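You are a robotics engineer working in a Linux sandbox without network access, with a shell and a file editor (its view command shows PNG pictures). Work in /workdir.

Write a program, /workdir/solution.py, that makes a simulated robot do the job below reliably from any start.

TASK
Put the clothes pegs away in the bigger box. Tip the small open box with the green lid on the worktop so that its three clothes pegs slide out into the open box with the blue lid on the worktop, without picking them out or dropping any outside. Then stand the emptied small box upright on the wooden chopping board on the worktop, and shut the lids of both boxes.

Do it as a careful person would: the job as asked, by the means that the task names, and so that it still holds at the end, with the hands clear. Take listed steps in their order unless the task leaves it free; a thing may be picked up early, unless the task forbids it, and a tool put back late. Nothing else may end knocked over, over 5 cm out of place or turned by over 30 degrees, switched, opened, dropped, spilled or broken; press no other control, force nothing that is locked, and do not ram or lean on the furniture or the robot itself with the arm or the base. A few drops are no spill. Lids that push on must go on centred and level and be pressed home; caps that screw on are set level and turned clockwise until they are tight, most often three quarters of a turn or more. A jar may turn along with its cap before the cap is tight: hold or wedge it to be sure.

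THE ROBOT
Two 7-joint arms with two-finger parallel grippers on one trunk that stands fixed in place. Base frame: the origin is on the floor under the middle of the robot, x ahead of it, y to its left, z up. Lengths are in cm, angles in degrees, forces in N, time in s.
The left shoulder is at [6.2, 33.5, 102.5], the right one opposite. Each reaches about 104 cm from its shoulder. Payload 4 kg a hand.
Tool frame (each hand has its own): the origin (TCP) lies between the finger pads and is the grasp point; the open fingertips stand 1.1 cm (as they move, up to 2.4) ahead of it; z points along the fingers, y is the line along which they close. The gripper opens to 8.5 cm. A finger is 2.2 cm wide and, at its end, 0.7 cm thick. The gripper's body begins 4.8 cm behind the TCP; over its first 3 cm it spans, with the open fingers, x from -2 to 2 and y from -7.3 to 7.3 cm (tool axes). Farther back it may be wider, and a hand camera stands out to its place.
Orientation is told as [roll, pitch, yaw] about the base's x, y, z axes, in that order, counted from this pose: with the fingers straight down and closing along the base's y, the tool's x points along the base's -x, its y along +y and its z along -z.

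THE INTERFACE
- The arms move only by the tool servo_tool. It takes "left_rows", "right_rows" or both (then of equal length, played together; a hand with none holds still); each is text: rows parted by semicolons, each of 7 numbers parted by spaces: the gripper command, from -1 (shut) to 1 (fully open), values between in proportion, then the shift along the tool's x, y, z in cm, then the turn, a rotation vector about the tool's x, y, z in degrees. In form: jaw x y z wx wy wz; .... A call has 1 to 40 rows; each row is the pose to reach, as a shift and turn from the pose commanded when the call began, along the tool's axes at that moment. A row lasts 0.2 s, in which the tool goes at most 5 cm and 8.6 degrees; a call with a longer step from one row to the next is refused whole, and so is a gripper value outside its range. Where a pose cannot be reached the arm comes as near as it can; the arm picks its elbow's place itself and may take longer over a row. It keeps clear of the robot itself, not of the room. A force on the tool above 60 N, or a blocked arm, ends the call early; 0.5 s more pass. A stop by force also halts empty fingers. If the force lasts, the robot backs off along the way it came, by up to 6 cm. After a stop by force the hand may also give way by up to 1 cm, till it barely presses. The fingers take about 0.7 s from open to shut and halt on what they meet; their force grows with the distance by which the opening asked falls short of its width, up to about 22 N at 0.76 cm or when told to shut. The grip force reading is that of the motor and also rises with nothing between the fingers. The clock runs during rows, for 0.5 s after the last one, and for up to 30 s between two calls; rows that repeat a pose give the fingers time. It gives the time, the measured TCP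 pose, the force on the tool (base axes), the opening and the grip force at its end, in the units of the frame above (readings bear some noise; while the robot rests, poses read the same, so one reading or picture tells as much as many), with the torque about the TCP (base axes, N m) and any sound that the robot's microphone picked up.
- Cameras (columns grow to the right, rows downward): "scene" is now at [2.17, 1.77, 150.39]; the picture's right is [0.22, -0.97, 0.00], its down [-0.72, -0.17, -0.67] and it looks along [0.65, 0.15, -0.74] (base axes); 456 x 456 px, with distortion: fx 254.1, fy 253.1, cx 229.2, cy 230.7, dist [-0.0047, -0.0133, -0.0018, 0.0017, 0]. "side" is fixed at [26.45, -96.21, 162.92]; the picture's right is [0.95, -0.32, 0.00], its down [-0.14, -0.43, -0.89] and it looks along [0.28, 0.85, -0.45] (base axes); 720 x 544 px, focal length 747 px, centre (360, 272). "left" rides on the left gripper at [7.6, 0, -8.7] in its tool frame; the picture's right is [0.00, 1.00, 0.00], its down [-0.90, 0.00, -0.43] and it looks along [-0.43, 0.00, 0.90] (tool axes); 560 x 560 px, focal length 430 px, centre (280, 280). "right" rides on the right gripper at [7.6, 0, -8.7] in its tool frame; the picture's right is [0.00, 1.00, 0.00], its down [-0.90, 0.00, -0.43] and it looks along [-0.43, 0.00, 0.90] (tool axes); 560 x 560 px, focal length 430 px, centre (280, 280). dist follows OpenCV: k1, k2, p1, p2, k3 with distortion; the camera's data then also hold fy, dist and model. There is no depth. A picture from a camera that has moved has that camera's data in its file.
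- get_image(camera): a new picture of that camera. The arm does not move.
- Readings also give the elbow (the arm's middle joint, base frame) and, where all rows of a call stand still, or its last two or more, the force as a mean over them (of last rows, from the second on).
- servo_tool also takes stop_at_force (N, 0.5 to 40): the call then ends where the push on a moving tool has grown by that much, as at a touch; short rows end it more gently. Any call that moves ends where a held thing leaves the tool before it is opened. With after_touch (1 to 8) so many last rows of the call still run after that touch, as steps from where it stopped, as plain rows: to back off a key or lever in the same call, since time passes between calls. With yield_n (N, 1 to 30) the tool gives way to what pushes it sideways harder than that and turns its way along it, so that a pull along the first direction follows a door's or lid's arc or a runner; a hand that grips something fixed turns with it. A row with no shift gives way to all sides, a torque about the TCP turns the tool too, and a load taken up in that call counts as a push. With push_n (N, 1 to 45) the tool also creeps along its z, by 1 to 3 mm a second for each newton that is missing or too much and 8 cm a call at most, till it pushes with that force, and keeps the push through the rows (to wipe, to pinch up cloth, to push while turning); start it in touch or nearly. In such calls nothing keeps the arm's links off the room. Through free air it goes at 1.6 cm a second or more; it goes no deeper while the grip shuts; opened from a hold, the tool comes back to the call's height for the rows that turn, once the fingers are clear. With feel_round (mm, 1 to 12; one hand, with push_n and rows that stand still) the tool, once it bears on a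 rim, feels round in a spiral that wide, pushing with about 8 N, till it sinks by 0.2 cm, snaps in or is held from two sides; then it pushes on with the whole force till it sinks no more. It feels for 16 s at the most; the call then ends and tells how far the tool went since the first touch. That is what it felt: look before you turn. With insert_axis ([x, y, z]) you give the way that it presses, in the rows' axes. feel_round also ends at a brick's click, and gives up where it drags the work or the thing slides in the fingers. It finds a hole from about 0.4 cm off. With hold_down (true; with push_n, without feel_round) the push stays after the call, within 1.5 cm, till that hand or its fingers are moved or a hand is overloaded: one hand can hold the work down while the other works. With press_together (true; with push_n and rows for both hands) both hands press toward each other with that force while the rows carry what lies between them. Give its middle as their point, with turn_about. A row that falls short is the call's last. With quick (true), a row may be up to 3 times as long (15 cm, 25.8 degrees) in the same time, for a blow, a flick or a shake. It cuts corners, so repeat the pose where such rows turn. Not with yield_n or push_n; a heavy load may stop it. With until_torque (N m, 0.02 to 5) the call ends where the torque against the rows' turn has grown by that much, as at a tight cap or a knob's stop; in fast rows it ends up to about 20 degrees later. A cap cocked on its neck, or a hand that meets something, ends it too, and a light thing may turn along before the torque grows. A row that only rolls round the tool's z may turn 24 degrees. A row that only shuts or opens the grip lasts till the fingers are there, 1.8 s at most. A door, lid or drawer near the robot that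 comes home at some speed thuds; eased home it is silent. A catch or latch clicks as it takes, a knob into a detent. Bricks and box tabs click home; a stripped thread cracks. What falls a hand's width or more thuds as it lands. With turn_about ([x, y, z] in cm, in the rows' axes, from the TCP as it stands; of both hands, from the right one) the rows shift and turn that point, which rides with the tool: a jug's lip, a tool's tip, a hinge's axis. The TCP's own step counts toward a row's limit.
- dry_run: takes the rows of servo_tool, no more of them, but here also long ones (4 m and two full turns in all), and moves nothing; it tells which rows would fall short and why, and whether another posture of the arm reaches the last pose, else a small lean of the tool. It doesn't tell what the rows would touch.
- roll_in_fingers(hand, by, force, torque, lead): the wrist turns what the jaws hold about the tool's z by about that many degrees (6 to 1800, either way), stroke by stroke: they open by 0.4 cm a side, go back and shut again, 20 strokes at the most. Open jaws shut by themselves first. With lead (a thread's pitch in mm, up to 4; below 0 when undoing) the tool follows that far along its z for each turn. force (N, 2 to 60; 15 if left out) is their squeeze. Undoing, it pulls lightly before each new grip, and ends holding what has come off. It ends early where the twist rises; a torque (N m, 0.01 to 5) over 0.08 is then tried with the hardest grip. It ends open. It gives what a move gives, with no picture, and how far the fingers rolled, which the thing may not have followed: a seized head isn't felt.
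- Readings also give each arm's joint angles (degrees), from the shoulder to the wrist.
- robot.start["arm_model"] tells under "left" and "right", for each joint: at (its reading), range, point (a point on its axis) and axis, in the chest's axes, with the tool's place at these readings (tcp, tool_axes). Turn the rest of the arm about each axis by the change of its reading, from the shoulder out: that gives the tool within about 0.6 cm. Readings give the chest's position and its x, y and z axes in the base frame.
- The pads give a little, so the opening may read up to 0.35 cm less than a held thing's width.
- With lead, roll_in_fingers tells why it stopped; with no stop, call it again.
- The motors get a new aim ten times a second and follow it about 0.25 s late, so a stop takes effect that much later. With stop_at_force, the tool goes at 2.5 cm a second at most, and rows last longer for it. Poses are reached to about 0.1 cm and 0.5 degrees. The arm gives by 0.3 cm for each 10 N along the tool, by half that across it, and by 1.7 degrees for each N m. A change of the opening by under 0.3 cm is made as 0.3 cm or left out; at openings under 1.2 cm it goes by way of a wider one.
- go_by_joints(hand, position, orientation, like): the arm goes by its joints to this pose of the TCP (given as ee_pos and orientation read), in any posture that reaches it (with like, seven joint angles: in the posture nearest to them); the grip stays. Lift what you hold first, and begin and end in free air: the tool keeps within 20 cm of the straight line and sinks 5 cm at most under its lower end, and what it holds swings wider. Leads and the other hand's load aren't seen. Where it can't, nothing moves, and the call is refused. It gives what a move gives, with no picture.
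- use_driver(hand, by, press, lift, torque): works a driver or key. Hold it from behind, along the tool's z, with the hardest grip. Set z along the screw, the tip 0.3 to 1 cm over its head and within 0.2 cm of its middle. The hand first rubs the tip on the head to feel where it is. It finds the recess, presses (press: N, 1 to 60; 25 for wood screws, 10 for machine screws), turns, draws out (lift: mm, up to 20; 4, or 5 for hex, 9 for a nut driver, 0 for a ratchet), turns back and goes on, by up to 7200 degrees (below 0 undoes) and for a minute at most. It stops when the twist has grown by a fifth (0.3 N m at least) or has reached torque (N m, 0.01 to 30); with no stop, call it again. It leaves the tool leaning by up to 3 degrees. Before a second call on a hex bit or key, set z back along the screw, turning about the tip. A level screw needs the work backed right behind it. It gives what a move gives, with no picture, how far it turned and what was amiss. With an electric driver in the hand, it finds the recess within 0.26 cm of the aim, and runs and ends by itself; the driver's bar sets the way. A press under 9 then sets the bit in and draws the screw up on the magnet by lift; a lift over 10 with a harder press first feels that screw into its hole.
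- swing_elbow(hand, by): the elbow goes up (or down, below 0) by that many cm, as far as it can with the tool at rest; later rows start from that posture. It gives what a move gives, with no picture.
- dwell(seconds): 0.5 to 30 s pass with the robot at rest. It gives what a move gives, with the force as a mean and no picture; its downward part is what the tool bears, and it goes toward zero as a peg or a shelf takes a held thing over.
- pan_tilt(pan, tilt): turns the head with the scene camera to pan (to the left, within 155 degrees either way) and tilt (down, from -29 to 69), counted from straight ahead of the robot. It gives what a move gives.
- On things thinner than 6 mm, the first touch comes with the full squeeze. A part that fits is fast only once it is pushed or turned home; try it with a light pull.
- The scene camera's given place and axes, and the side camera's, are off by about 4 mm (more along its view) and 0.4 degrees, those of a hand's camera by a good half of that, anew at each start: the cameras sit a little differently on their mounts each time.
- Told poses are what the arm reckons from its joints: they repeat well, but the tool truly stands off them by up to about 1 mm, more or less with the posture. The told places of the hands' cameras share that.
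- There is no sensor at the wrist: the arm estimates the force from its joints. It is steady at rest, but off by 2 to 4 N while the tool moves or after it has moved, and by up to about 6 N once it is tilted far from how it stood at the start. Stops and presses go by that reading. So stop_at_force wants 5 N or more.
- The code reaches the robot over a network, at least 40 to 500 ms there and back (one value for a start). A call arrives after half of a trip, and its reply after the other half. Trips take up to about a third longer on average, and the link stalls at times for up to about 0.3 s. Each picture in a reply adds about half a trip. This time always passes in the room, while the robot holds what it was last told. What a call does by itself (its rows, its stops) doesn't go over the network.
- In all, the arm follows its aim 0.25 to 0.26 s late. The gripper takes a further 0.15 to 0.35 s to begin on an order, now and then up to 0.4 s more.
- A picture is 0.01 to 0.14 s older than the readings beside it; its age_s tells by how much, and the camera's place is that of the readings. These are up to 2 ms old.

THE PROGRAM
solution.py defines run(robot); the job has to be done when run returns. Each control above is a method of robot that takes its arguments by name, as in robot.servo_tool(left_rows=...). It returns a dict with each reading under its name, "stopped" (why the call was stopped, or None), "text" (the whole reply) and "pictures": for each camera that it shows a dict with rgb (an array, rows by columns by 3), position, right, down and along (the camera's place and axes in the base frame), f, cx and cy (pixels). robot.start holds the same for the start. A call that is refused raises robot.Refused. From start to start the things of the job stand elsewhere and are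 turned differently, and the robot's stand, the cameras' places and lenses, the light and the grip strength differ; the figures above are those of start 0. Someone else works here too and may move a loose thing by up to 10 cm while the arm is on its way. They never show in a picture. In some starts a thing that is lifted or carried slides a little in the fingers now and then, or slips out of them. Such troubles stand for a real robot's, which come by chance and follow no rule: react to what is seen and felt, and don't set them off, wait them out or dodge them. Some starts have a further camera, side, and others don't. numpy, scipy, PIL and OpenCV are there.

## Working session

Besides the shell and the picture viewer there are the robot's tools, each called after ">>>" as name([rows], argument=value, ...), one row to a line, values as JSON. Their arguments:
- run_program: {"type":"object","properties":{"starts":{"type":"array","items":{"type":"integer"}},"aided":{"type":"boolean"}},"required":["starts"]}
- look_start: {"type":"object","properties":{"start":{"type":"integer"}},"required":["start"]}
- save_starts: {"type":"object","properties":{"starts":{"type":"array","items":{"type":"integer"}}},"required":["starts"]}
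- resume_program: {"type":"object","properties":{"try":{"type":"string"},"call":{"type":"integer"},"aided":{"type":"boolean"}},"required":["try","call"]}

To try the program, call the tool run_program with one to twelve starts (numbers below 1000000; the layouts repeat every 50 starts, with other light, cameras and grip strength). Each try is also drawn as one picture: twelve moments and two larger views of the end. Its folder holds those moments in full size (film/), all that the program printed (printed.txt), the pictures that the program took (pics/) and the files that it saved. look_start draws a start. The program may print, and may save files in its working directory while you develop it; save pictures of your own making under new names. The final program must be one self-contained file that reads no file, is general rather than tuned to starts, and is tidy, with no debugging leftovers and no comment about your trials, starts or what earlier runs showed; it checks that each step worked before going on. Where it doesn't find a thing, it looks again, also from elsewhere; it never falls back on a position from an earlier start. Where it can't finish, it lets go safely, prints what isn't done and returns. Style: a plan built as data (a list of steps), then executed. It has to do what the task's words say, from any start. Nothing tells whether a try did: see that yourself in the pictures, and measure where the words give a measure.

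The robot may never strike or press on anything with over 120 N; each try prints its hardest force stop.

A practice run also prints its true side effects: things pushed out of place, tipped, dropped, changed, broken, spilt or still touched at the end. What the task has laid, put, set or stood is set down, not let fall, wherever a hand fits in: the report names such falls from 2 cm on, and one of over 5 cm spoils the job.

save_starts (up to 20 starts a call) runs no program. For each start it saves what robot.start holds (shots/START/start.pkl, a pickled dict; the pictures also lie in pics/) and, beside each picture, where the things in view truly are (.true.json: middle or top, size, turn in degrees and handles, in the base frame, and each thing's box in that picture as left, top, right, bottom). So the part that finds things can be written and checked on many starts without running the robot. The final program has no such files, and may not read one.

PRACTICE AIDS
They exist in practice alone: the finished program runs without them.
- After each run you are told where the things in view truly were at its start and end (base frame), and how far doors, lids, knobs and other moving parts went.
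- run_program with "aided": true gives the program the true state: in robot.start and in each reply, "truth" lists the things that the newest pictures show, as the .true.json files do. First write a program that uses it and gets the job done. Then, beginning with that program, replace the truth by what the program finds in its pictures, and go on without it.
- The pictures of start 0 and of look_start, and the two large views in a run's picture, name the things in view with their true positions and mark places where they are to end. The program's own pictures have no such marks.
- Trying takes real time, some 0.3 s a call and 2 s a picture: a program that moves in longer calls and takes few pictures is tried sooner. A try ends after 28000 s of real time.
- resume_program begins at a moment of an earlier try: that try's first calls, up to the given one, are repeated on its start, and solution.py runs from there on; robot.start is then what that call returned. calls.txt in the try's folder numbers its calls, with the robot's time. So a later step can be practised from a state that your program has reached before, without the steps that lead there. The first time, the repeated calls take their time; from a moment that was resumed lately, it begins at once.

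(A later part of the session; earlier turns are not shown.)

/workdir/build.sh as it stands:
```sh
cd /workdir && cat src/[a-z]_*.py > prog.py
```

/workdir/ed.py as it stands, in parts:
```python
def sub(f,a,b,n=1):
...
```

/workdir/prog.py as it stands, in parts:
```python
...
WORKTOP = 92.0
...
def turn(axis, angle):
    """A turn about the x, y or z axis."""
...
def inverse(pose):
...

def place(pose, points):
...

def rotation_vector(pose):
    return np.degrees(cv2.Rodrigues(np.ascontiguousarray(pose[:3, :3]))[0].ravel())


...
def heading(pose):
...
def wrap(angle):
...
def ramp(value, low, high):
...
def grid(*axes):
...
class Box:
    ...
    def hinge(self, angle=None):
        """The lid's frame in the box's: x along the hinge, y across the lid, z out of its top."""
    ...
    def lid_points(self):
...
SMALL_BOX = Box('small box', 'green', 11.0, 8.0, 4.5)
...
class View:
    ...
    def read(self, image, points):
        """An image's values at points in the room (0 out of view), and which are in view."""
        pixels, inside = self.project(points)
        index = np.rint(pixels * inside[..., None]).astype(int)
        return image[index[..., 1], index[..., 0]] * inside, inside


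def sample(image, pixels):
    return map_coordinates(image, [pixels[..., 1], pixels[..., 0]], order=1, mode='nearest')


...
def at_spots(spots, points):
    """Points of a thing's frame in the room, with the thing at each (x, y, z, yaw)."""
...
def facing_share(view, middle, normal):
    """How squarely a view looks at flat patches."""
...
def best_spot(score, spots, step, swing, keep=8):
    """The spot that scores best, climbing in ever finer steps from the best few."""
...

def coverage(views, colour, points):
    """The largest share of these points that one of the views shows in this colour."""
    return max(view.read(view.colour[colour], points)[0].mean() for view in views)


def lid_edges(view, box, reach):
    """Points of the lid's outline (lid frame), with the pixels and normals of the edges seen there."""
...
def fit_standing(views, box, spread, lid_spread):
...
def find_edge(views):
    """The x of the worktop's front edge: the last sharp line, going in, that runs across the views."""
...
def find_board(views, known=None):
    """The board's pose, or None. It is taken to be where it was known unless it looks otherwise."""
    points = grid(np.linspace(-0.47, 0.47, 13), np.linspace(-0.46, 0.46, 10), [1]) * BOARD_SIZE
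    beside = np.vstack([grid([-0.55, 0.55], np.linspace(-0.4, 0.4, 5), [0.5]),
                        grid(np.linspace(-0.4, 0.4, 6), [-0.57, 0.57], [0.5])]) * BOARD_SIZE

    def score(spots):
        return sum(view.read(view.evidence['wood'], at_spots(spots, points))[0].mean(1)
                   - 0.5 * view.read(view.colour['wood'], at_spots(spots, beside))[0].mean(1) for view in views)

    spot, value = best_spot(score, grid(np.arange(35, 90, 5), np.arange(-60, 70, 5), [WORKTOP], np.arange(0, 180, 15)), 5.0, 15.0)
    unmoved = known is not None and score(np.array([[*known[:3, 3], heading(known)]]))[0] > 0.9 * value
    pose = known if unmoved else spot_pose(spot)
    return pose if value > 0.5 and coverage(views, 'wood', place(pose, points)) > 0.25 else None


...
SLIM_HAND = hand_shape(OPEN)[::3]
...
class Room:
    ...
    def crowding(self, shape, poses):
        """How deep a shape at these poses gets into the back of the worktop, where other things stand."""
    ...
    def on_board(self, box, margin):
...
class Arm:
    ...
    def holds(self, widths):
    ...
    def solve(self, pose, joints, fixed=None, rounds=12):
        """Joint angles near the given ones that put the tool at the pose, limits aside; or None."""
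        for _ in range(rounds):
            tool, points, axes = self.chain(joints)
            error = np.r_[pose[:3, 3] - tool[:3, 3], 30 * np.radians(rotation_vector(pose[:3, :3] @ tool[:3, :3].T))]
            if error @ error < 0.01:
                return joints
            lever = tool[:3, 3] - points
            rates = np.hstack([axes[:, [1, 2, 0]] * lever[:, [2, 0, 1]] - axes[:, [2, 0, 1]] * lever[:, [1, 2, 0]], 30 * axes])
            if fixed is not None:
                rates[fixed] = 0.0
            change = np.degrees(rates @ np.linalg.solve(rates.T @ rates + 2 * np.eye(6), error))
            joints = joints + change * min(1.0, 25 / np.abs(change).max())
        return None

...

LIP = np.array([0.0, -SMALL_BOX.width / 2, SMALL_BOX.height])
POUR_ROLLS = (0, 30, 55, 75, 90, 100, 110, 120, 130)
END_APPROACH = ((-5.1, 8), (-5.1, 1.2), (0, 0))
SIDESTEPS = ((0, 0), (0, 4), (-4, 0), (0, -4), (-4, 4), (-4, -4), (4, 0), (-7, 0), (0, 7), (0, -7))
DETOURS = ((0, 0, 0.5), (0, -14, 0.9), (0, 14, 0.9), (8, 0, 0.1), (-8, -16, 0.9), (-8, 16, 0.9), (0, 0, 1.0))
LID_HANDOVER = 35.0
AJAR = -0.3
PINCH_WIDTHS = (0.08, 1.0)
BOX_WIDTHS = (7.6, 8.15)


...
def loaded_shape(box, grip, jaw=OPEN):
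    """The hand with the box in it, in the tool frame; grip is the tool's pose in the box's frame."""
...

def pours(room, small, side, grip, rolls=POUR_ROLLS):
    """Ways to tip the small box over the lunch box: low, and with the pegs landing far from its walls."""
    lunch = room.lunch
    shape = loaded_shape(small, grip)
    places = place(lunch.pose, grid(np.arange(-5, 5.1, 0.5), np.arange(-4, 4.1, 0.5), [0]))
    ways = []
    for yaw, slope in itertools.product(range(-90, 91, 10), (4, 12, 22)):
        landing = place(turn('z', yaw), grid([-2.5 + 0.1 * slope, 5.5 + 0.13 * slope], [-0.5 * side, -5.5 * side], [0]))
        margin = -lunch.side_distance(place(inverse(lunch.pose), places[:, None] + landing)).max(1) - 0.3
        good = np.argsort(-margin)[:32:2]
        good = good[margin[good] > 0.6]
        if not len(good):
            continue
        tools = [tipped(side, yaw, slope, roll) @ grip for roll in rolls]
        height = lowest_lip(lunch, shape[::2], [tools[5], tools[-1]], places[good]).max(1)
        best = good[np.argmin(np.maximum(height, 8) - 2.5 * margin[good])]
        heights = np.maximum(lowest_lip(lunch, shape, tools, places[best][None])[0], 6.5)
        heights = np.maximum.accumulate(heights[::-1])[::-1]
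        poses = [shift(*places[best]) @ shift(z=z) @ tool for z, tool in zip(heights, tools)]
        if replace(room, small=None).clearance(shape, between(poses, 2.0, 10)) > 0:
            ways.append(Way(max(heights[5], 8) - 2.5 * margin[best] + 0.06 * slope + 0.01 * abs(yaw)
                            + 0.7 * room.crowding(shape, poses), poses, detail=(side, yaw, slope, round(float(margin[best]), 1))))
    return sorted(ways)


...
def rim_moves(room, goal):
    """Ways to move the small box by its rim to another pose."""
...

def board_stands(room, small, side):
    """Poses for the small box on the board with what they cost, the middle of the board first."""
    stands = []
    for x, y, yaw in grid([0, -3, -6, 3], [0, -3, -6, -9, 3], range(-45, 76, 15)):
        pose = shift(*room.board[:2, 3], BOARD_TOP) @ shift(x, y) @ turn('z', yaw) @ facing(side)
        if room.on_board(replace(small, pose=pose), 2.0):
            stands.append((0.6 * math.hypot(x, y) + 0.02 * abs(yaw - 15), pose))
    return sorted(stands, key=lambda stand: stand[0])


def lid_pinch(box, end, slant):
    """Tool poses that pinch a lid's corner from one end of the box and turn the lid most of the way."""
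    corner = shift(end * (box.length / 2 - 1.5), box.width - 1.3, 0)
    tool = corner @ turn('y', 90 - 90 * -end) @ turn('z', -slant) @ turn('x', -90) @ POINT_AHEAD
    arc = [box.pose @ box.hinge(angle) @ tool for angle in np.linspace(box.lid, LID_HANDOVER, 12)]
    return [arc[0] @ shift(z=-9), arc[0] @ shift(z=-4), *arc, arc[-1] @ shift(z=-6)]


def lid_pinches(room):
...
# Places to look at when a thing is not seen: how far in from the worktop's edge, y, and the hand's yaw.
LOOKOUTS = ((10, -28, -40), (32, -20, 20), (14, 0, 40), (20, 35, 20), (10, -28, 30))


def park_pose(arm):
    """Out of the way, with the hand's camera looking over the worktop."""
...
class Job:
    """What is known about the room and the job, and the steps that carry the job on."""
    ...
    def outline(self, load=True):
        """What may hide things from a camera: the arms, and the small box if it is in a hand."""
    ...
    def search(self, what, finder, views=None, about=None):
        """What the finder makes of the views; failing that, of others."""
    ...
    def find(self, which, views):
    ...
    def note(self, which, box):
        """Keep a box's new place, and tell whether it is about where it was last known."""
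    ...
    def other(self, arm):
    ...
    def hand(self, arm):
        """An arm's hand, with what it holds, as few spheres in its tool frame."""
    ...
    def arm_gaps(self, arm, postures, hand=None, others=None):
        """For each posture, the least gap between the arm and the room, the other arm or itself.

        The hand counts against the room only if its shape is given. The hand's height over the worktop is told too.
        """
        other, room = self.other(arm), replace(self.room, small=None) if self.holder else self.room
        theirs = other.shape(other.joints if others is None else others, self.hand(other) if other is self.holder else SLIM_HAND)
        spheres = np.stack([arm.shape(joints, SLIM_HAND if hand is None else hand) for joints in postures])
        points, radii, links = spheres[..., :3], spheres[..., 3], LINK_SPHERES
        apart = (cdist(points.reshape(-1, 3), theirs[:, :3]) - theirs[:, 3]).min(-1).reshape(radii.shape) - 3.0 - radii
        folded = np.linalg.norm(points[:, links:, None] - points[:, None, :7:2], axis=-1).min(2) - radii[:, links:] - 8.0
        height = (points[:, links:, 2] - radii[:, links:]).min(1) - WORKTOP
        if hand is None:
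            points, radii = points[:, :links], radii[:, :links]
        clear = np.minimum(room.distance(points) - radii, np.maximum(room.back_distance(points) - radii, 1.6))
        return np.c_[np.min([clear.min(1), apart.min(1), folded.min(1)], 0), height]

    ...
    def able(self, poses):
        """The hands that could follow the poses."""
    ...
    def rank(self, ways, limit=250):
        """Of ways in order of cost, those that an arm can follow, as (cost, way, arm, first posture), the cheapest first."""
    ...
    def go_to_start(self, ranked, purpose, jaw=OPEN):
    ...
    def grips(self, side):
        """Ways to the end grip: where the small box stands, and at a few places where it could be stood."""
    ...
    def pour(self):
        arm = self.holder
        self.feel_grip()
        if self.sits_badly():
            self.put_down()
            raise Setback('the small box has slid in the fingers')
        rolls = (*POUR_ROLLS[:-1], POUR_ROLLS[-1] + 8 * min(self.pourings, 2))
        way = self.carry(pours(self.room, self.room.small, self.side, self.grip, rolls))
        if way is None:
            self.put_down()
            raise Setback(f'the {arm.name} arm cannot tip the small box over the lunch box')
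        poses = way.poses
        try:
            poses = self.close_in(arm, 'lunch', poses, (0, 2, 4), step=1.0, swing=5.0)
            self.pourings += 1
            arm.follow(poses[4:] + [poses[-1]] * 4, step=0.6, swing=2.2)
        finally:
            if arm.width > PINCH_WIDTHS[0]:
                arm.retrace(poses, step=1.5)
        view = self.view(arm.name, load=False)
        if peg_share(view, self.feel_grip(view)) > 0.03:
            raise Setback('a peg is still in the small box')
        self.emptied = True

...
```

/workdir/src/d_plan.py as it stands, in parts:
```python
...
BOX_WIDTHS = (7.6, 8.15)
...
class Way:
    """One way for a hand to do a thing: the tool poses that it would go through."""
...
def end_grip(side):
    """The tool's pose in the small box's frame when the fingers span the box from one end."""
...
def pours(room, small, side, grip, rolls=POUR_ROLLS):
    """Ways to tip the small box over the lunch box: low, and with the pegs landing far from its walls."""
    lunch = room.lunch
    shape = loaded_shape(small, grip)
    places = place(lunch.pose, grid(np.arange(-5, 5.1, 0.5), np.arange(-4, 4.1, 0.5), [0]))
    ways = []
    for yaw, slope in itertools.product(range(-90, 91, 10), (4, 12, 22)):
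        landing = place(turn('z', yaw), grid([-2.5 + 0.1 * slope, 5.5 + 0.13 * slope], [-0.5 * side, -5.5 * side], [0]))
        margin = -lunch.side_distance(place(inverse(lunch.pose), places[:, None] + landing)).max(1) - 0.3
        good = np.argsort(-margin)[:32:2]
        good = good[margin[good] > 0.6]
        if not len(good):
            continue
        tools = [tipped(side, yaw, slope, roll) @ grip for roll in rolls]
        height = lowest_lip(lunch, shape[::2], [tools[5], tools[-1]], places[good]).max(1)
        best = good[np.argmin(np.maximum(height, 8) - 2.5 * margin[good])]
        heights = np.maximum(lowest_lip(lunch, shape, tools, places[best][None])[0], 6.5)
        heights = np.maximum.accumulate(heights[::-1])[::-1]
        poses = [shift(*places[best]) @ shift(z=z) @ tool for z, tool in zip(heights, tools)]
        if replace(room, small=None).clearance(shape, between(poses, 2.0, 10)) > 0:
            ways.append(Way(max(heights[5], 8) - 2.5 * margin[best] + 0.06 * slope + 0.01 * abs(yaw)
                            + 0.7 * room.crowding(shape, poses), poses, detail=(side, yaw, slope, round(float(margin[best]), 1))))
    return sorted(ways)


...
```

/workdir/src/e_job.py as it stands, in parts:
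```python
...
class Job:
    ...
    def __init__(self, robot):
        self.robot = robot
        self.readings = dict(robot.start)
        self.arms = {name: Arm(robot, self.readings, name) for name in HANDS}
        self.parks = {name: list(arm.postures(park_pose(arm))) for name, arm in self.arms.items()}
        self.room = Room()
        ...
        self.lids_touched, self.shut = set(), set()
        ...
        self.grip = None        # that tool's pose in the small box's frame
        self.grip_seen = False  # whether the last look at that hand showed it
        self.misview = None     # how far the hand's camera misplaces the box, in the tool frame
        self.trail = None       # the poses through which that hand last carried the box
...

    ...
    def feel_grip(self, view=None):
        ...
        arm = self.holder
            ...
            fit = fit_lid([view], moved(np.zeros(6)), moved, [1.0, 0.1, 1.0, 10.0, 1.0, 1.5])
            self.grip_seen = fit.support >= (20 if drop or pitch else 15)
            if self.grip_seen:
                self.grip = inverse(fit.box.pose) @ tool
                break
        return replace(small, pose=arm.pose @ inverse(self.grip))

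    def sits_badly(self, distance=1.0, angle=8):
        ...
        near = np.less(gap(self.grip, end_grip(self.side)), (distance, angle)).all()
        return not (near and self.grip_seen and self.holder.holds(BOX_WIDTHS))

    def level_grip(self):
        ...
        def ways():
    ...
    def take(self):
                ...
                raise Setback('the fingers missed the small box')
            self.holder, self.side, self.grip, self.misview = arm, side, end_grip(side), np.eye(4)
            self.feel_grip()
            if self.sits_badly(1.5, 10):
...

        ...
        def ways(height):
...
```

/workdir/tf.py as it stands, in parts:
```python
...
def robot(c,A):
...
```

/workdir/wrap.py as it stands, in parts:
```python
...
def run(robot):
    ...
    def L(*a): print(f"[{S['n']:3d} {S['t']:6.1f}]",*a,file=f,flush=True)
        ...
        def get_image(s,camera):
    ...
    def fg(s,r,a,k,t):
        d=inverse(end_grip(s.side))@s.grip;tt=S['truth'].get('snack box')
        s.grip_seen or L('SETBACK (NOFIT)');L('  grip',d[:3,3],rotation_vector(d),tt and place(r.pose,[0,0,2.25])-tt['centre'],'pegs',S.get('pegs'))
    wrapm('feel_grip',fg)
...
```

```bash
cd /workdir; cp -r src src_bak1; cat > /tmp/e1.py <<'EOF'
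from ed import *
sub('src/e_job.py',"""        self.grip_seen = False  # whether the last look at that hand showed it
""","""        self.grip_seen = []     # for each look at that hand since it gripped, whether it showed that pose
""")
sub('src/e_job.py',"""            self.grip_seen = fit.support >= (20 if drop or pitch else 15)
            if self.grip_seen:
                self.grip = inverse(fit.box.pose) @ tool
                break
""","""            if seen := fit.support >= (20 if drop or pitch else 15):
                self.grip = inverse(fit.box.pose) @ tool
                break
        self.grip_seen.append(seen)
""")
sub('src/e_job.py',"""        return not (near and self.grip_seen and self.holder.holds(BOX_WIDTHS))
""","""        lost_from_sight = any(self.grip_seen) and not self.grip_seen[-1]
        return lost_from_sight or not (near and self.holder.holds(BOX_WIDTHS))
""")
sub('src/e_job.py',"""            self.holder, self.side, self.grip, self.misview = arm, side, end_grip(side), np.eye(4)
""","""            self.holder, self.side, self.grip = arm, side, end_grip(side)
            self.grip_seen, self.misview = [], np.eye(4)
""")
sub('src/d_plan.py',"""            ways.append(Way(max(heights[5], 8) - 2.5 * margin[best] + 0.06 * slope + 0.01 * abs(yaw)
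                            + 0.7 * room.crowding(shape, poses), poses, detail=(side, yaw, slope, round(float(margin[best]), 1))))
""","""            cost = max(heights[5], 8) - 2.5 * margin[best] + 0.06 * slope + 0.01 * abs(yaw)
            ways.append(Way(cost + 0.7 * room.crowding(shape, poses), poses))
""")
sub('wrap.py',"s.grip_seen or L(","s.grip_seen[-1] or L(")
EOF
python3 /tmp/e1.py; sh build.sh; awk 'length>120{print FILENAME":"FNR": "length}' src/*.py | wc -l; awk 'length>120{print FILENAME":"FNR": "$0}' src/*.py; grep -n detail mock.py
```

```text
25
src/b_vision.py:50:                 cv2.circle(mask, np.int32(self.centre + scale * np.array([x, y])).tolist(), int(scale * radius), 1.0, -1)
src/b_vision.py:117:     lid, beside, walls = (at_spots(spots, points) for points in (place(hinge, box.lid_points()), place(hinge, beside), walls))
src/b_vision.py:120:                * (view.read(view.evidence[box.colour], lid)[0].mean(1) - 0.7 * view.read(view.colour[box.colour], beside)[0].mean(1))
src/b_vision.py:243:     return (0.15 * ramp(np.abs(wrap(spots[:, 3] - heading(known.pose))), 40, 120) + 0.1 * ramp(abs(lid - known.lid), 10, 40)
src/b_vision.py:254:         spots = np.vstack([yaws + np.c_[origin[:2] + ray[:2] * (middles[0, 2] - origin[2]) / ray[2] - middles[:, :2], 0 * yaws[:, 2:]]
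src/b_vision.py:263:     return [fit_standing(views, trial, 3.0, 0.4 if len(angles) == 1 else 10.0) for value, trial in rough[:3] if value > 0]
src/b_vision.py:275:         fit = fit_standing(views, replace(box, lid=angles[0]), 0.4, 0.4) if len(angles) == 1 else fit_standing(views, box, 0.4, 4.0)
src/b_vision.py:317:     spot, value = best_spot(score, grid(np.arange(35, 90, 5), np.arange(-60, 70, 5), [WORKTOP], np.arange(0, 180, 15)), 5.0, 15.0)
src/c_robot.py:116:         corners = place(inverse(self.board) @ box.pose, grid([-0.5, 0.5], [-0.5, 0.5], [0]) * [box.length, box.width, 0])
src/c_robot.py:191:             rates = np.hstack([axes[:, [1, 2, 0]] * lever[:, [2, 0, 1]] - axes[:, [2, 0, 1]] * lever[:, [1, 2, 0]], 30 * axes])
src/d_plan.py:50:     gaps(postures) tells the room to spare in several respects. Each may be less than 3 cm only near an end where it is so.
src/d_plan.py:101:             pose[:3, 3] = (1 - share) * start[:3, 3] + share * goal[:3, 3] + (1 - abs(2 * share - 1)) * np.array([x, y, 0])
src/e_job.py:43:         seen = self.robot.get_image(camera=camera)['pictures'][camera], self.outline(load), self.first_views[camera].tint
src/e_job.py:59:         self.readings.update(self.robot.pan_tilt(pan=0.5 * math.degrees(math.atan2(targets[0][1], targets[0][0])), tilt=48))
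src/e_job.py:100:         self.note(which, self.search(f'{which} box', lambda seen: self.find(which, seen), views, known and known.position))
src/e_job.py:159:         theirs = other.shape(other.joints if others is None else others, self.hand(other) if other is self.holder else SLIM_HAND)
src/e_job.py:163:         folded = np.linalg.norm(points[:, links:, None] - points[:, None, :7:2], axis=-1).min(2) - radii[:, links:] - 8.0
src/e_job.py:203:             drawn = [random.uniform(low, high, (count // 2, 7)), *(random.normal(end, 15, (count // 10, 7)) for end in (start, goal))]
src/e_job.py:223:         """Of ways in order of cost, those that an arm can follow, as (cost, way, arm, first posture), the cheapest first."""
src/e_job.py:351:         """Open the hand and draw it off the small box, below the lid. If the box catches between the fingers, put it back."""
src/e_job.py:372:         arm, way = self.go_to_start(self.rank(sorted(rim_moves(self.room, goal))), 'move the small box by its rim', AJAR)
src/e_job.py:439:             pairs += itertools.product(self.grips(side), pours(self.room, self.room.small, side, end_grip(side)), [side])
src/e_job.py:455:             ways += [Way(grip.cost, grip.poses, reach.intersection(grip.hands), (side, grip.detail)) for grip in self.grips(side)]
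src/e_job.py:517:         """The stands on the board where a hand could get at the small box's lid, even if the box ends a little turned."""
src/e_job.py:521:             if small.lid < LID_HANDOVER + 20 or all(any(self.able(way.poses) for way in lid_pinches(room)) for room in rooms):
52:                log.append(f"POUR {way.detail} c{way.cost:.1f} z{lip[2]-92:.1f} s{sl:.0f}")
```

```bash
cd /workdir; cat mock.py; cat mall.sh; head -40 t16.py
```

```text
import sys,pickle,time,prog
from prog import *
from tab import truth
np.set_printoptions(precision=1,suppress=True,linewidth=190)
class Ref(Exception):pass
class Mock:
    Refused=Ref
    def __init__(s,d):
        s.start=dict(d);s.st=dict(d);s.k={h:Arm(None,s.st,h) for h in HANDS};s.n=0;s.hops=0
    def put(s,h,q,pose):
        s.st[h+'_joint angles']=list(q);s.st[h+'_ee_pos']=list(pose[:3,3]);s.st[h+'_orientation']=list(Rotation.from_matrix((pose@POINT_DOWN)[:3,:3]).as_euler('xyz',degrees=True));s.st['stopped']=None;s.st[h+'_elbow']=list(s.k[h].chain(np.array(q))[1][3]);s.st['text']='';s.n+=1
        return dict(s.st)
    def go_by_joints(s,hand,position,orientation,like):
        s.hops+=1;return s.put(hand,like,s.k[hand].chain(np.array(like))[0])
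    def swing_elbow(s,hand,by): print('   mock: elbow',s.st[hand+'_elbow'][2]);return dict(s.st)
    def servo_tool(s,left_rows=None,right_rows=None,stop_at_force=None):
        h='left' if left_rows else 'right';a=s.k[h];p0=a.pose;q=a.joints;p=p0
        rows=[list(map(float,r.split())) for r in (left_rows or right_rows).split(';')]
        for r in rows:
            pp=p0@from_vectors(r[1:4],r[4:]);qq=a.solve(pp,q)
            if qq is None or a.slack(qq)<0: print('   mock: short',h,q);break
            q,p=qq,pp
        j=rows[-1][0];w=(j+1)*4.25
        if j==-1:
            if s.st[h+'_width']>8.4 and min(gap(s.job.room.small.pose@end_grip(sd),p)[0] for sd in (1,-1))<1: w=8.0
            elif 7<s.st[h+'_width']<8.4: w=8.0
            else: w=0.3
        s.st[h+'_width']=w
        o=s.put(h,q,p)
        if stop_at_force==9: o['stopped']='touch'
        return o
def play(d,S,L,B,E,verbose=True):
    log=[]
    class J(Job):
        def __init__(s,r): super().__init__(r);r.job=s
        def view(s,c,load=True): return None
        def see_pegs(s): s.pegs_seen=True
        def locate(s,w,views=None,busy=None):
            if getattr(s.room,w) is None: setattr(s.room,w,{'small':replace(SMALL_BOX,pose=S),'lunch':replace(LUNCH_BOX,pose=L)}[w])
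            return True
        def recheck(s,w,busy,views=None): return True
        def locate_board(s,v=None): s.room.board=B
        def find(s,w,v): return None
        def feel_grip(s,v=None): s.grip_seen=True;return replace(s.room.small,pose=s.holder.pose@inverse(s.grip))
        def go_to_start(s,ways,purpose,jaw=OPEN):
            t=time.time();h=s.robot.hops;arm,way=super().go_to_start(ways,purpose,jaw)
            z=way.poses[0][:3,2];log.append(f"{purpose.split()[0 if 'lid' not in purpose else -2]}:{arm.name[0]} c{way.cost:.1f} y{math.degrees(math.atan2(z[1],z[0])):.0f} p{-math.degrees(math.asin(max(-1,z[2]))):.0f} h{s.robot.hops-h}");return arm,way
        def carry(s,ways):
            way=super().carry(ways);purpose='' if way is None else 'lunch' if len(way.poses)>1 else 'board'
            if 'lunch' in purpose:
                lip=place(way.poses[5]@inverse(s.grip),LIP);sl=math.degrees(math.asin(abs((way.poses[5]@inverse(s.grip))[2,0])))
                log.append(f"POUR {way.detail} c{way.cost:.1f} z{lip[2]-92:.1f} s{sl:.0f}")
            elif 'board' in purpose: log.append(f"put {way.cost:.1f}")
            else: log.append('NOCARRY')
            return way
    old=prog.Job;prog.Job=J;prog.peg_share=lambda v,b:0 if b.colour=='green' else 1;prog.find_board=lambda *a:B;prog.find_edge=lambda v:E
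    out=[];prog.print=lambda *a:out.append(a[0])
    r=Mock(d);t=time.time()
    try: run(r)
    finally: prog.Job=old
    ok=out[-1].startswith('The pegs')
    return ok,f"{time.time()-t:.0f}s n{r.n} "+' | '.join(log)+('' if ok and len(out)==1 else '\n     '+'\n     '.join(dict.fromkeys(out)))
def layout(s):
    T={t['name']:t for t in truth(s)};P=lambda n:spot_pose([*T[n]['centre'][:2],92,T[n]['yaw']])
    return pickle.load(open(f'shots/{s}/start.pkl','rb')),P('snack box'),P('lunch box'),P('bamboo chopping board'),T['snack box']['centre'][0]-13.8
if __name__=='__main__':
    for s in map(int,sys.argv[1:]):
        ok,msg=play(*layout(s));print(s,msg,flush=True)
cd /workdir; sh build.sh
export OMP_NUM_THREADS=1 OPENBLAS_NUM_THREADS=1
python3 mock.py $(seq 0 2 39) > /tmp/m0.txt 2>&1 &
python3 mock.py $(seq 1 2 39) > /tmp/m1.txt 2>&1
wait
python3 - <<'P'
import re
t=open('/tmp/m0.txt').read()+open('/tmp/m1.txt').read()
b=re.split(r'\n(?=\d)',t)
for x in sorted(b,key=lambda x:int(x.split()[0]) if x[0].isdigit() else 99): print(x.rstrip()[:420])
P
"""t16.py low high pattern: blue finder over cases with another threshold"""
import sys,types,re
src2=open(sys.argv[1]).read()
m=types.ModuleType('prog');sys.modules['prog']=m;exec(compile(src2,'prog','exec'),m.__dict__)
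from tf import *
rng=np.random.default_rng(0);res={};T0=time.time();E=[]
for c in cases(sys.argv[2]):
    t=c['truth']
    if t.colour!='blue' or t.position[1]>30: continue
    lids='shut the lunch' in c['step'] and t.lid<100 or 'check' in c['step'];angles=LID_ANGLES if lids else (LID_OPEN,)
    V=views(c,('side',));out=[]
    near=replace(t,pose=shift(*rng.normal(0,0.25,2))@t.pose@turn('z',rng.normal(0,1)))
    an=rng.uniform(0,6.3);r=rng.uniform(2.5,10);far=replace(t,pose=shift(r*np.cos(an),r*np.sin(an))@t.pose@turn('z',rng.normal(0,15)))
    for name,bx in (('near',near),('far',far)):
        e=err(find_box(V,bx,(WORKTOP,),angles,c['edge']),t);lim=1 if name=='near' else 2
        k='none' if e is None else 'gross' if e[0]>2 or abs(e[1])>8 else 'off' if e[0]>0.7*lim or abs(e[1])>3*lim or abs(e[2])>4*lim else 'ok'
        res[name,k]=res.get((name,k),0)+1
        if k=='ok': E.append(np.abs(e))
        else: out.append(f'{name} {e}')
    if out: print(c['id'],*out,flush=True)
print(sorted(res.items()),np.mean(E,0).round(3).tolist(),time.time()-T0)
```

```bash
cd /workdir; sed -i 's/s.grip_seen=True;return/s.grip_seen.append(True);return/; s/POUR {way.detail} c/POUR c/' mock.py; export OMP_NUM_THREADS=1 OPENBLAS_NUM_THREADS=1; sh build.sh; cp prog.py /tmp/prog_before.py; (python3 mock.py 0 1 2 3 4 5 > /tmp/mb0.txt 2>&1 &) ; python3 mock.py 6 7 8 9 10 11 > /tmp/mb1.txt 2>&1; sleep 20; cat /tmp/mb0.txt /tmp/mb1.txt | cut -c1-260; cat tf.py | head -40
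```

```text
0 12s n66 grip:r c9.7 y0 p23 h5 | POUR c9.7 z15.3 s4 | put 0.0 | green:l c1.2 y-21 p52 h6 | green:l c0.0 y-45 p62 h1 | blue:r c0.7 y15 p50 h2
1 91s n90 move:r c1.5 y180 p90 h4 | grip:l c4.7 y30 p23 h12 | POUR c4.7 z10.6 s12 | NOCARRY | green:r c0.4 y84 p18 h10 | green:l c0.0 y-45 p62 h1 | blue:r c0.0 y45 p62 h1
2 22s n80 grip:l c6.8 y0 p23 h6 | POUR c7.3 z7.8 s12 | put 1.2 | green:l c0.4 y-54 p18 h1 | green:l c0.0 y-15 p62 h2 | blue:r c3.1 y-0 p40 h2
3 14s n88 grip:r c10.0 y0 p23 h6 | POUR c10.0 z11.1 s22 | put 0.6 | green:l c1.5 y-13 p61 h7 | green:l c0.0 y-15 p62 h1 | blue:r c0.6 y15 p50 h4
6 9s n68 grip:r c8.3 y0 p23 h6 | POUR c8.3 z15.5 s4 | put 0.0 | green:l c1.2 y-21 p52 h6 | green:l c0.0 y-45 p62 h1 | blue:r c1.4 y30 p40 h2
7 16s n83 grip:l c9.6 y0 p23 h6 | POUR c9.6 z15.3 s4 | put 0.9 | green:r c0.4 y51 p18 h8 | green:l c0.0 y-60 p62 h2 | blue:r c0.6 y15 p50 h2
8 33s n84 move:r c1.8 y180 p90 h2 | grip:l c4.9 y-0 p23 h10 | POUR c4.9 z10.6 s12 | put 0.9 | green:r c0.4 y69 p18 h10 | green:l c0.0 y-45 p62 h1 | blue:r c0.0 y30 p62 h1
9 11s n67 grip:r c3.5 y0 p23 h6 | POUR c3.5 z10.9 s4 | put 0.0 | green:l c1.2 y-21 p52 h6 | green:l c0.0 y-45 p62 h1 | blue:l c0.8 y-45 p50 h2
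10 22s n93 move:r c1.5 y180 p90 h3 | grip:l c3.9 y30 p23 h10 | POUR c3.9 z10.9 s4 | put 0.9 | green:l c0.4 y69 p18 h1 | green:l c0.0 y-45 p62 h1 | blue:r c0.0 y60 p76 h1
11 30s n96 move:r c1.2 y180 p90 h4 | grip:r c3.3 y60 p23 h7 | POUR c3.3 z10.7 s4 | put 0.6 | green:r c0.4 y54 p18 h2 | green:l c0.0 y-75 p62 h1 | blue:r c2.9 y0 p40 h4
from ds import *
import sys,time
np.set_printoptions(precision=1,suppress=True,linewidth=200)
def robot(c,A):
    return np.vstack([a.shape(c['q'][h[0]],hand_shape(min(1,c['w'][h[0]]/4.25-1))) for h,a in A.items()]+[moved_shape(a.chain(c['q'][h[0]])[0]@inverse(end_grip(1)),rod((-3, 0, 2.2), (3, 0, 2.2), 3.8, 2)) for h,a in A.items() if 7.3<c['w'][h[0]]<8.3])
def views(c,drop=()):
    A=arms(c);R=robot(c,A);V=[]
    for n,cam in c['pics']:
        if cam in drop: continue
        p0=pic(c['dir'],0,cam);v0=View(p0,R);off=None
        if cam in HANDS:
            o=finger_offsets(v0,A[cam].pose);off=float(np.median(o)) if o else None
        V.append(View(pic(c['dir'],n,cam),R,v0.tint,off))
    return V
def err(b,t):
    if b is None: return None
    return np.array([np.linalg.norm(b.position[:2]-t.position[:2]),wrap(heading(b.pose)-heading(t.pose)),b.lid-t.lid,b.position[2]-t.position[2]])
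if __name__=='__main__':
  rng=np.random.default_rng(0);n=0;bad=0;T0=time.time()
  for c in cases(sys.argv[1]):
    t=c['truth']
    if len(sys.argv)>2 and not any(c['id'].endswith(x) for x in sys.argv[2:]): continue
    lids='shut' in c['step'] or 'check' in c['step'];angles=LID_ANGLES if lids else (LID_OPEN,)
    levels=(BOARD_TOP,WORKTOP) if t.colour=='green' and ('stand' in c['step'] or lids) else (WORKTOP,)
    out=[]
    for drop in ((),('side',)):
        V=views(c,drop)
        near=replace(t,pose=shift(*rng.normal(0,0.25,2))@t.pose@turn('z',rng.normal(0,1)))
        a=rng.uniform(0,6.3);r=rng.uniform(2.5,10);far=replace(t,pose=shift(r*np.cos(a),r*np.sin(a))@t.pose@turn('z',rng.normal(0,15)))
        for name,b in (('near',near),('far',far)):
            e=err(find_box(V,b,levels,angles,c['edge']),t);n+=1
            lim=1 if name=='near' else 2
            if e is None or e[0]>0.7*lim or abs(e[1])>3*lim or abs(e[2])>4*lim or abs(e[3])>.5: out.append(f"{name}{'-' if drop else ''} {e}");bad+=1
    if out: print(c['id'],t.colour,'lid %.0f'%t.lid,*out,flush=True)
  print(n,bad,time.time()-T0)
```

```bash
cd /workdir; cat > /tmp/e2.py <<'EOF'
from ed import *
B,C,D,E='src/b_vision.py','src/c_robot.py','src/d_plan.py','src/e_job.py'
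sub(B,"""                cv2.circle(mask, np.int32(self.centre + scale * np.array([x, y])).tolist(), int(scale * radius), 1.0, -1)
""","""                centre = self.centre + scale * np.array([x, y])
                cv2.circle(mask, np.int32(centre).tolist(), int(scale * radius), 1.0, -1)
""")
sub(B,"""    lid, beside, walls = (at_spots(spots, points) for points in (place(hinge, box.lid_points()), place(hinge, beside), walls))
    normals = at_spots(spots, [hinge[:3, 2]])[:, 0] - spots[:, :3]
    return sum(facing_share(view, lid.mean(1), normals)
               * (view.read(view.evidence[box.colour], lid)[0].mean(1) - 0.7 * view.read(view.colour[box.colour], beside)[0].mean(1))
               + 0.12 * view.read(view.evidence['wall'], walls)[0].mean(1) for view in views)
""","""    lid = at_spots(spots, place(hinge, box.lid_points()))
    beside, walls = at_spots(spots, place(hinge, beside)), at_spots(spots, walls)
    normals = at_spots(spots, [hinge[:3, 2]])[:, 0] - spots[:, :3]
    scores = np.zeros(len(spots))
    for view in views:
        match = view.mean(view.evidence[box.colour], lid) - 0.7 * view.mean(view.colour[box.colour], beside)
        scores += facing_share(view, lid.mean(1), normals) * match + 0.12 * view.mean(view.evidence['wall'], walls)
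    return scores
""")
sub(B,"""        return image[index[..., 1], index[..., 0]] * inside, inside
""","""        return image[index[..., 1], index[..., 0]] * inside, inside

    def mean(self, image, points):
        \"\"\"An image's mean value over each set of points in the room.\"\"\"
        return self.read(image, points)[0].mean(-1)
""")
sub(B,"""def coverage(views, colour, points):
    \"\"\"The largest share of these points that one of the views shows in this colour.\"\"\"
    return max(view.read(view.colour[colour], points)[0].mean() for view in views)


""","")
sub(B,"""    return (0.15 * ramp(np.abs(wrap(spots[:, 3] - heading(known.pose))), 40, 120) + 0.1 * ramp(abs(lid - known.lid), 10, 40)
            + 0.1 * ramp(np.linalg.norm(spots[:, :3] - known.position, axis=1), 11, 20))
""","""    turned = np.abs(wrap(spots[:, 3] - heading(known.pose)))
    moved = np.linalg.norm(spots[:, :3] - known.position, axis=1)
    return 0.15 * ramp(turned, 40, 120) + 0.1 * ramp(abs(lid - known.lid), 10, 40) + 0.1 * ramp(moved, 11, 20)
""")
sub(B,"""        spots = np.vstack([yaws + np.c_[origin[:2] + ray[:2] * (middles[0, 2] - origin[2]) / ray[2] - middles[:, :2], 0 * yaws[:, 2:]]
                           for origin, ray in rays])
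""","""        patches = [origin + ray * (middles[0, 2] - origin[2]) / ray[2] for origin, ray in rays]
        spots = np.vstack([yaws + np.c_[patch[:2] - middles[:, :2], np.zeros((len(yaws), 2))] for patch in patches])
""")
sub(B,"""    return [fit_standing(views, trial, 3.0, 0.4 if len(angles) == 1 else 10.0) for value, trial in rough[:3] if value > 0]
""","""    lid_spread = 0.4 if len(angles) == 1 else 10.0
    return [fit_standing(views, trial, 3.0, lid_spread) for value, trial in rough[:3] if value > 0]
""")
sub(B,"""        fit = fit_standing(views, replace(box, lid=angles[0]), 0.4, 0.4) if len(angles) == 1 else fit_standing(views, box, 0.4, 4.0)
""","""        lid, lid_spread = (angles[0], 0.4) if len(angles) == 1 else (box.lid, 4.0)
        fit = fit_standing(views, replace(box, lid=lid), 0.4, lid_spread)
""")
sub(B,"""        return sum(view.read(view.evidence['wood'], at_spots(spots, points))[0].mean(1)
                   - 0.5 * view.read(view.colour['wood'], at_spots(spots, beside))[0].mean(1) for view in views)

    spot, value = best_spot(score, grid(np.arange(35, 90, 5), np.arange(-60, 70, 5), [WORKTOP], np.arange(0, 180, 15)), 5.0, 15.0)
""","""        return sum(view.mean(view.evidence['wood'], at_spots(spots, points))
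                   - 0.5 * view.mean(view.colour['wood'], at_spots(spots, beside)) for view in views)

    anywhere = grid(np.arange(35, 90, 5), np.arange(-60, 70, 5), [WORKTOP], np.arange(0, 180, 15))
    spot, value = best_spot(score, anywhere, 5.0, 15.0)
""")
sub(B,"""    return pose if value > 0.5 and coverage(views, 'wood', place(pose, points)) > 0.25 else None
""","""    shown = max(view.mean(view.colour['wood'], place(pose, points)) for view in views)
    return pose if value > 0.5 and shown > 0.25 else None
""")
sub(C,"""        corners = place(inverse(self.board) @ box.pose, grid([-0.5, 0.5], [-0.5, 0.5], [0]) * [box.length, box.width, 0])
""","""        corners = grid([-0.5, 0.5], [-0.5, 0.5], [0]) * [box.length, box.width, 0]
        corners = place(inverse(self.board) @ box.pose, corners)
""")
sub(C,"""            lever = tool[:3, 3] - points
            rates = np.hstack([axes[:, [1, 2, 0]] * lever[:, [2, 0, 1]] - axes[:, [2, 0, 1]] * lever[:, [1, 2, 0]], 30 * axes])
""","""            rates = np.hstack([cross(axes, tool[:3, 3] - points), 30 * axes])
""")
sub('src/a_base.py',"""def rotation_vector(pose):""","""def cross(a, b):
    \"\"\"Row by row, and much quicker than numpy's for a few rows.\"\"\"
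    return a[:, [1, 2, 0]] * b[:, [2, 0, 1]] - a[:, [2, 0, 1]] * b[:, [1, 2, 0]]


def rotation_vector(pose):""")
sub(D,"""    gaps(postures) tells the room to spare in several respects. Each may be less than 3 cm only near an end where it is so.
""","""    gaps(postures) tells the room to spare in several respects. Each may be under 3 cm only near an end where it is so.
""")
sub(D,"""            pose[:3, 3] = (1 - share) * start[:3, 3] + share * goal[:3, 3] + (1 - abs(2 * share - 1)) * np.array([x, y, 0])
""","""            aside = (1 - abs(2 * share - 1)) * np.array([x, y, 0])
            pose[:3, 3] = (1 - share) * start[:3, 3] + share * goal[:3, 3] + aside
""")
sub(E,"""        seen = self.robot.get_image(camera=camera)['pictures'][camera], self.outline(load), self.first_views[camera].tint
""","""        picture = self.robot.get_image(camera=camera)['pictures'][camera]
        seen = picture, self.outline(load), self.first_views[camera].tint
""")
sub(E,"""        self.readings.update(self.robot.pan_tilt(pan=0.5 * math.degrees(math.atan2(targets[0][1], targets[0][0])), tilt=48))
""","""        bearing = math.degrees(math.atan2(targets[0][1], targets[0][0]))
        self.readings.update(self.robot.pan_tilt(pan=bearing / 2, tilt=48))
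""")
sub(E,"""        self.note(which, self.search(f'{which} box', lambda seen: self.find(which, seen), views, known and known.position))
""","""        about = None if known is None else known.position
        self.note(which, self.search(f'{which} box', lambda seen: self.find(which, seen), views, about))
""")
sub(E,"""        theirs = other.shape(other.joints if others is None else others, self.hand(other) if other is self.holder else SLIM_HAND)
""","""        theirs = other.shape(other.joints if others is None else others,
                             self.hand(other) if other is self.holder else SLIM_HAND)
""")
sub(E,"""        apart = (cdist(points.reshape(-1, 3), theirs[:, :3]) - theirs[:, 3]).min(-1).reshape(radii.shape) - 3.0 - radii
        folded = np.linalg.norm(points[:, links:, None] - points[:, None, :7:2], axis=-1).min(2) - radii[:, links:] - 8.0
""","""        apart = (cdist(points.reshape(-1, 3), theirs[:, :3]) - theirs[:, 3]).min(-1).reshape(radii.shape) - 3.0 - radii
        upper_arm = points[:, None, :7:2]
        folded = np.linalg.norm(points[:, links:, None] - upper_arm, axis=-1).min(2) - radii[:, links:] - 8.0
""")
sub(E,"""            drawn = [random.uniform(low, high, (count // 2, 7)), *(random.normal(end, 15, (count // 10, 7)) for end in (start, goal))]
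            low[:4], high[:4] = (-60, -20, -40, 70), (90, 30, 20, 125)
            drawn = np.clip(np.vstack([*drawn, random.uniform(low, high, (count, 7))]), arm.low + 8, arm.high - 8)
""","""            amid = random.uniform(low, high, (count // 2, 7))
            near_ends = [random.normal(end, 15, (count // 10, 7)) for end in (start, goal)]
            low[:4], high[:4] = DRAWN_IN
            drawn_in = random.uniform(low, high, (count, 7))
            drawn = np.clip(np.vstack([amid, *near_ends, drawn_in]), arm.low + 8, arm.high - 8)
""")
sub(E,"""LOOKOUTS = ((10, -28, -40), (32, -20, 20), (14, 0, 40), (20, 35, 20), (10, -28, 30))
""","""LOOKOUTS = ((10, -28, -40), (32, -20, 20), (14, 0, 40), (20, 35, 20), (10, -28, 30))
# The bounds of the first four joints within which an arm is drawn in, with its hand high.
DRAWN_IN = ((-60, -20, -40, 70), (90, 30, 20, 125))
""")
sub(E,"""        \"\"\"Of ways in order of cost, those that an arm can follow, as (cost, way, arm, first posture), the cheapest first.\"\"\"
""","""        \"\"\"Of ways in order of cost, those that an arm can follow: (cost, way, arm, first posture), cheapest first.\"\"\"
""")
sub(E,"""        \"\"\"Open the hand and draw it off the small box, below the lid. If the box catches between the fingers, put it back.\"\"\"
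""","""        \"\"\"Open the hand and draw it off the small box, below the lid. If the box comes along, put it back.\"\"\"
""")
sub(E,"""        arm, way = self.go_to_start(self.rank(sorted(rim_moves(self.room, goal))), 'move the small box by its rim', AJAR)
""","""        ranked = self.rank(sorted(rim_moves(self.room, goal)))
        arm, way = self.go_to_start(ranked, 'move the small box by its rim', AJAR)
""")
sub(E,"""            pairs += itertools.product(self.grips(side), pours(self.room, self.room.small, side, end_grip(side)), [side])
""","""            pairs += itertools.product(self.grips(side), pours(self.room, side, end_grip(side)), [side])
""")
sub(E,"pours(self.room, self.room.small, self.side, self.grip, rolls)","pours(self.room, self.side, self.grip, rolls)")
sub(D,"""def pours(room, small, side, grip, rolls=POUR_ROLLS):""","""def pours(room, side, grip, rolls=POUR_ROLLS):""")
sub(D,"""    lunch = room.lunch
    shape = loaded_shape(small, grip)
""","""    lunch, shape = room.lunch, loaded_shape(room.small, grip)
""")
sub(D,"def board_stands(room, small, side):","def board_stands(room, side):")
sub(D,"if room.on_board(replace(small, pose=pose), 2.0):","if room.on_board(replace(room.small, pose=pose), 2.0):")
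sub(E,"""            ways += [Way(grip.cost, grip.poses, reach.intersection(grip.hands), (side, grip.detail)) for grip in self.grips(side)]
""","""            ways += [Way(grip.cost, grip.poses, reach.intersection(grip.hands), (side, grip.detail))
                     for grip in self.grips(side)]
""")
sub(E,"""        \"\"\"The stands on the board where a hand could get at the small box's lid, even if the box ends a little turned.\"\"\"
        small = self.room.small
        for cost, pose in board_stands(self.room, small, side):
            rooms = (replace(self.room, small=replace(small, pose=pose @ turn('z', error))) for error in (-4, 4))
            if small.lid < LID_HANDOVER + 20 or all(any(self.able(way.poses) for way in lid_pinches(room)) for room in rooms):
                yield cost, pose
""","""        \"\"\"The stands on the board where a hand could get at the green lid, even if the box ends a little turned.\"\"\"
        def lid_in_reach(pose):
            room = replace(self.room, small=replace(self.room.small, pose=pose))
            return any(self.able(way.poses) for way in lid_pinches(room))

        for cost, pose in board_stands(self.room, side):
            if self.room.small.lid < LID_PUSHABLE or all(lid_in_reach(pose @ turn('z', error)) for error in (-4, 4)):
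                yield cost, pose
""")
s=open(E).read().replace("LID_HANDOVER + 20","LID_PUSHABLE");open(E,'w').write(s)
sub(D,"""LID_HANDOVER = 35.0
AJAR = -0.3
PINCH_WIDTHS = (0.08, 1.0)
BOX_WIDTHS = (7.6, 8.15)
""","""LID_HANDOVER = 35.0         # the green lid is turned this far in the fingers
LID_PUSHABLE = 55.0         # from here on a push shuts it without shifting the box
AJAR = -0.3
PINCH_WIDTHS = (0.08, 1.0)  # the hand's opening on a wall or a lid
BOX_WIDTHS = (7.6, 8.15)    # and across the small box
""")
sub(D,"""LIP = np.array([0.0, -SMALL_BOX.width / 2, SMALL_BOX.height])
POUR_ROLLS = (0, 30, 55, 75, 90, 100, 110, 120, 130)
END_APPROACH = ((-5.1, 8), (-5.1, 1.2), (0, 0))
SIDESTEPS""","""LIP = np.array([0.0, -SMALL_BOX.width / 2, SMALL_BOX.height])   # the middle of the rim across from the hinge
POUR_ROLLS = (0, 30, 55, 75, 90, 100, 110, 120, 130)
END_APPROACH = ((-5.1, 8), (-5.1, 1.2), (0, 0))                 # ahead and up, counted from the end grip
SIDESTEPS""")
sub(D,"tool = corner @ turn('y', 90 - 90 * -end)","tool = corner @ turn('y', 90 + 90 * end)")
EOF
python3 /tmp/e2.py; sh build.sh; awk 'length>120{print FILENAME":"FNR": "$0}' src/*.py; grep -n "coverage\|board_stands\|pours(" *.py | grep -v "^prog\|^solution" | head; python3 - <<'EOF'
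import ast,re
src=open('/workdir/prog.py').read();t=ast.parse(src)
names={}
for n in ast.walk(t):
    if isinstance(n,(ast.FunctionDef,ast.ClassDef)): names[n.name]=n.lineno
for n in t.body:
    if isinstance(n,ast.Assign):
        for x in ast.walk(n.targets[0]):
            if isinstance(x,ast.Name): names[x.id]=n.lineno
    if isinstance(n,(ast.Import,ast.ImportFrom)):
        for a in n.names: names[a.asname or a.name]=n.lineno
for k in names:
    c=len(re.findall(r'\b'+k+r'\b',src))
    if c<2: print('unused',k)
# unused locals / params
for f in ast.walk(t):
    if isinstance(f,ast.FunctionDef):
        st={x.id for x in ast.walk(f) if isinstance(x,ast.Name) and isinstance(x.ctx,ast.Store)}|{a.arg for a in f.args.args}
        ld={x.id for x in ast.walk(f) if isinstance(x,ast.Name) and isinstance(x.ctx,ast.Load)}
        u=st-ld-{'_','self'}
        if u: print(f.name,u)
at={}
for x in ast.walk(t):
    if isinstance(x,ast.Attribute): at.setdefault(x.attr,set()).add(type(x.ctx).__name__)
print([k for k,v in at.items() if v=={'Store'}])
EOF
```

```text
dbg3.py:17:        ps=pours(room,room.small,side,end_grip(side))
unused run
unused __lt__
[]
```

```bash
cd /workdir; export OMP_NUM_THREADS=1 OPENBLAS_NUM_THREADS=1; sh build.sh; python3 mock.py 0 1 2 3 4 5 > /tmp/ma0.txt 2>&1 & python3 mock.py 6 7 8 9 10 11 > /tmp/ma1.txt 2>&1; wait; for i in 0 1; do diff <(sed -E 's/ [0-9]+s / /' /tmp/mb$i.txt) <(sed -E 's/ [0-9]+s / /' /tmp/ma$i.txt); done; echo done; cat /tmp/ma0.txt | cut -c1-200
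cat > /tmp/veq.py <<'EOF'
import sys,types,pickle,numpy as np
def load(p,n):
    m=types.ModuleType(n);sys.modules[n]=m;exec(compile(open(p).read(),n,'exec'),m.__dict__);return m
A,B=load('/tmp/prog_before.py','pa'),load('/workdir/prog.py','pb')
for s in (0,5,9,17,23,31):
    d=pickle.load(open(f'/workdir/shots/{s}/start.pkl','rb'));out=[]
    for m in (A,B):
        class R: start=d
        j=m.Job(R());V=list(j.first_views.values());j.room.edge=m.find_edge(V);j.room.board=m.find_board(V)
        r=[j.room.edge]
        if j.room.board is not None:
            r+=list(j.room.board.ravel())
            for w in ('small','lunch'):
                b=j.find(w,V)
                if b is not None:
                    r+=list(b.pose.ravel());setattr(j.room,w,b);j.lids_touched.add(w);b=j.find(w,V);r+=list(b.pose.ravel())+[b.lid]
        out.append(np.array(r))
    print(s,len(out[0]),np.abs(out[0]-out[1]).max())
EOF
python3 /tmp/veq.py
```

```text
done
0 19s n66 grip:r c9.7 y0 p23 h5 | POUR c9.7 z15.3 s4 | put 0.0 | green:l c1.2 y-21 p52 h6 | green:l c0.0 y-45 p62 h1 | blue:r c0.7 y15 p50 h2
1 110s n90 move:r c1.5 y180 p90 h4 | grip:l c4.7 y30 p23 h12 | POUR c4.7 z10.6 s12 | NOCARRY | green:r c0.4 y84 p18 h10 | green:l c0.0 y-45 p62 h1 | blue:r c0.0 y45 p62 h1
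2 23s n80 grip:l c6.8 y0 p23 h6 | POUR c7.3 z7.8 s12 | put 1.2 | green:l c0.4 y-54 p18 h1 | green:l c0.0 y-15 p62 h2 | blue:r c3.1 y-0 p40 h2
3 14s n88 grip:r c10.0 y0 p23 h6 | POUR c10.0 z11.1 s22 | put 0.6 | green:l c1.5 y-13 p61 h7 | green:l c0.0 y-15 p62 h1 | blue:r c0.6 y15 p50 h4
4 11s n81 grip:r c8.0 y0 p23 h6 | POUR c8.0 z12.9 s4 | put 0.3 | green:l c1.2 y-6 p52 h6 | green:l c0.0 y-30 p62 h1 | blue:r c0.5 y15 p50 h2
5 94s n89 move:r c0.0 y180 p90 h3 | grip:r c4.7 y0 p23 h4 | POUR c4.7 z10.2 s4 | put 4.8 | green:r c0.6 y61 p27 h5 | green:l c0.0 y-60 p62 h1 | blue:r c0.0 y75 p76 h2
0 83 0.0
5 83 0.0
9 83 0.0
17 83 0.0
23 83 0.0
31 83 0.0
```

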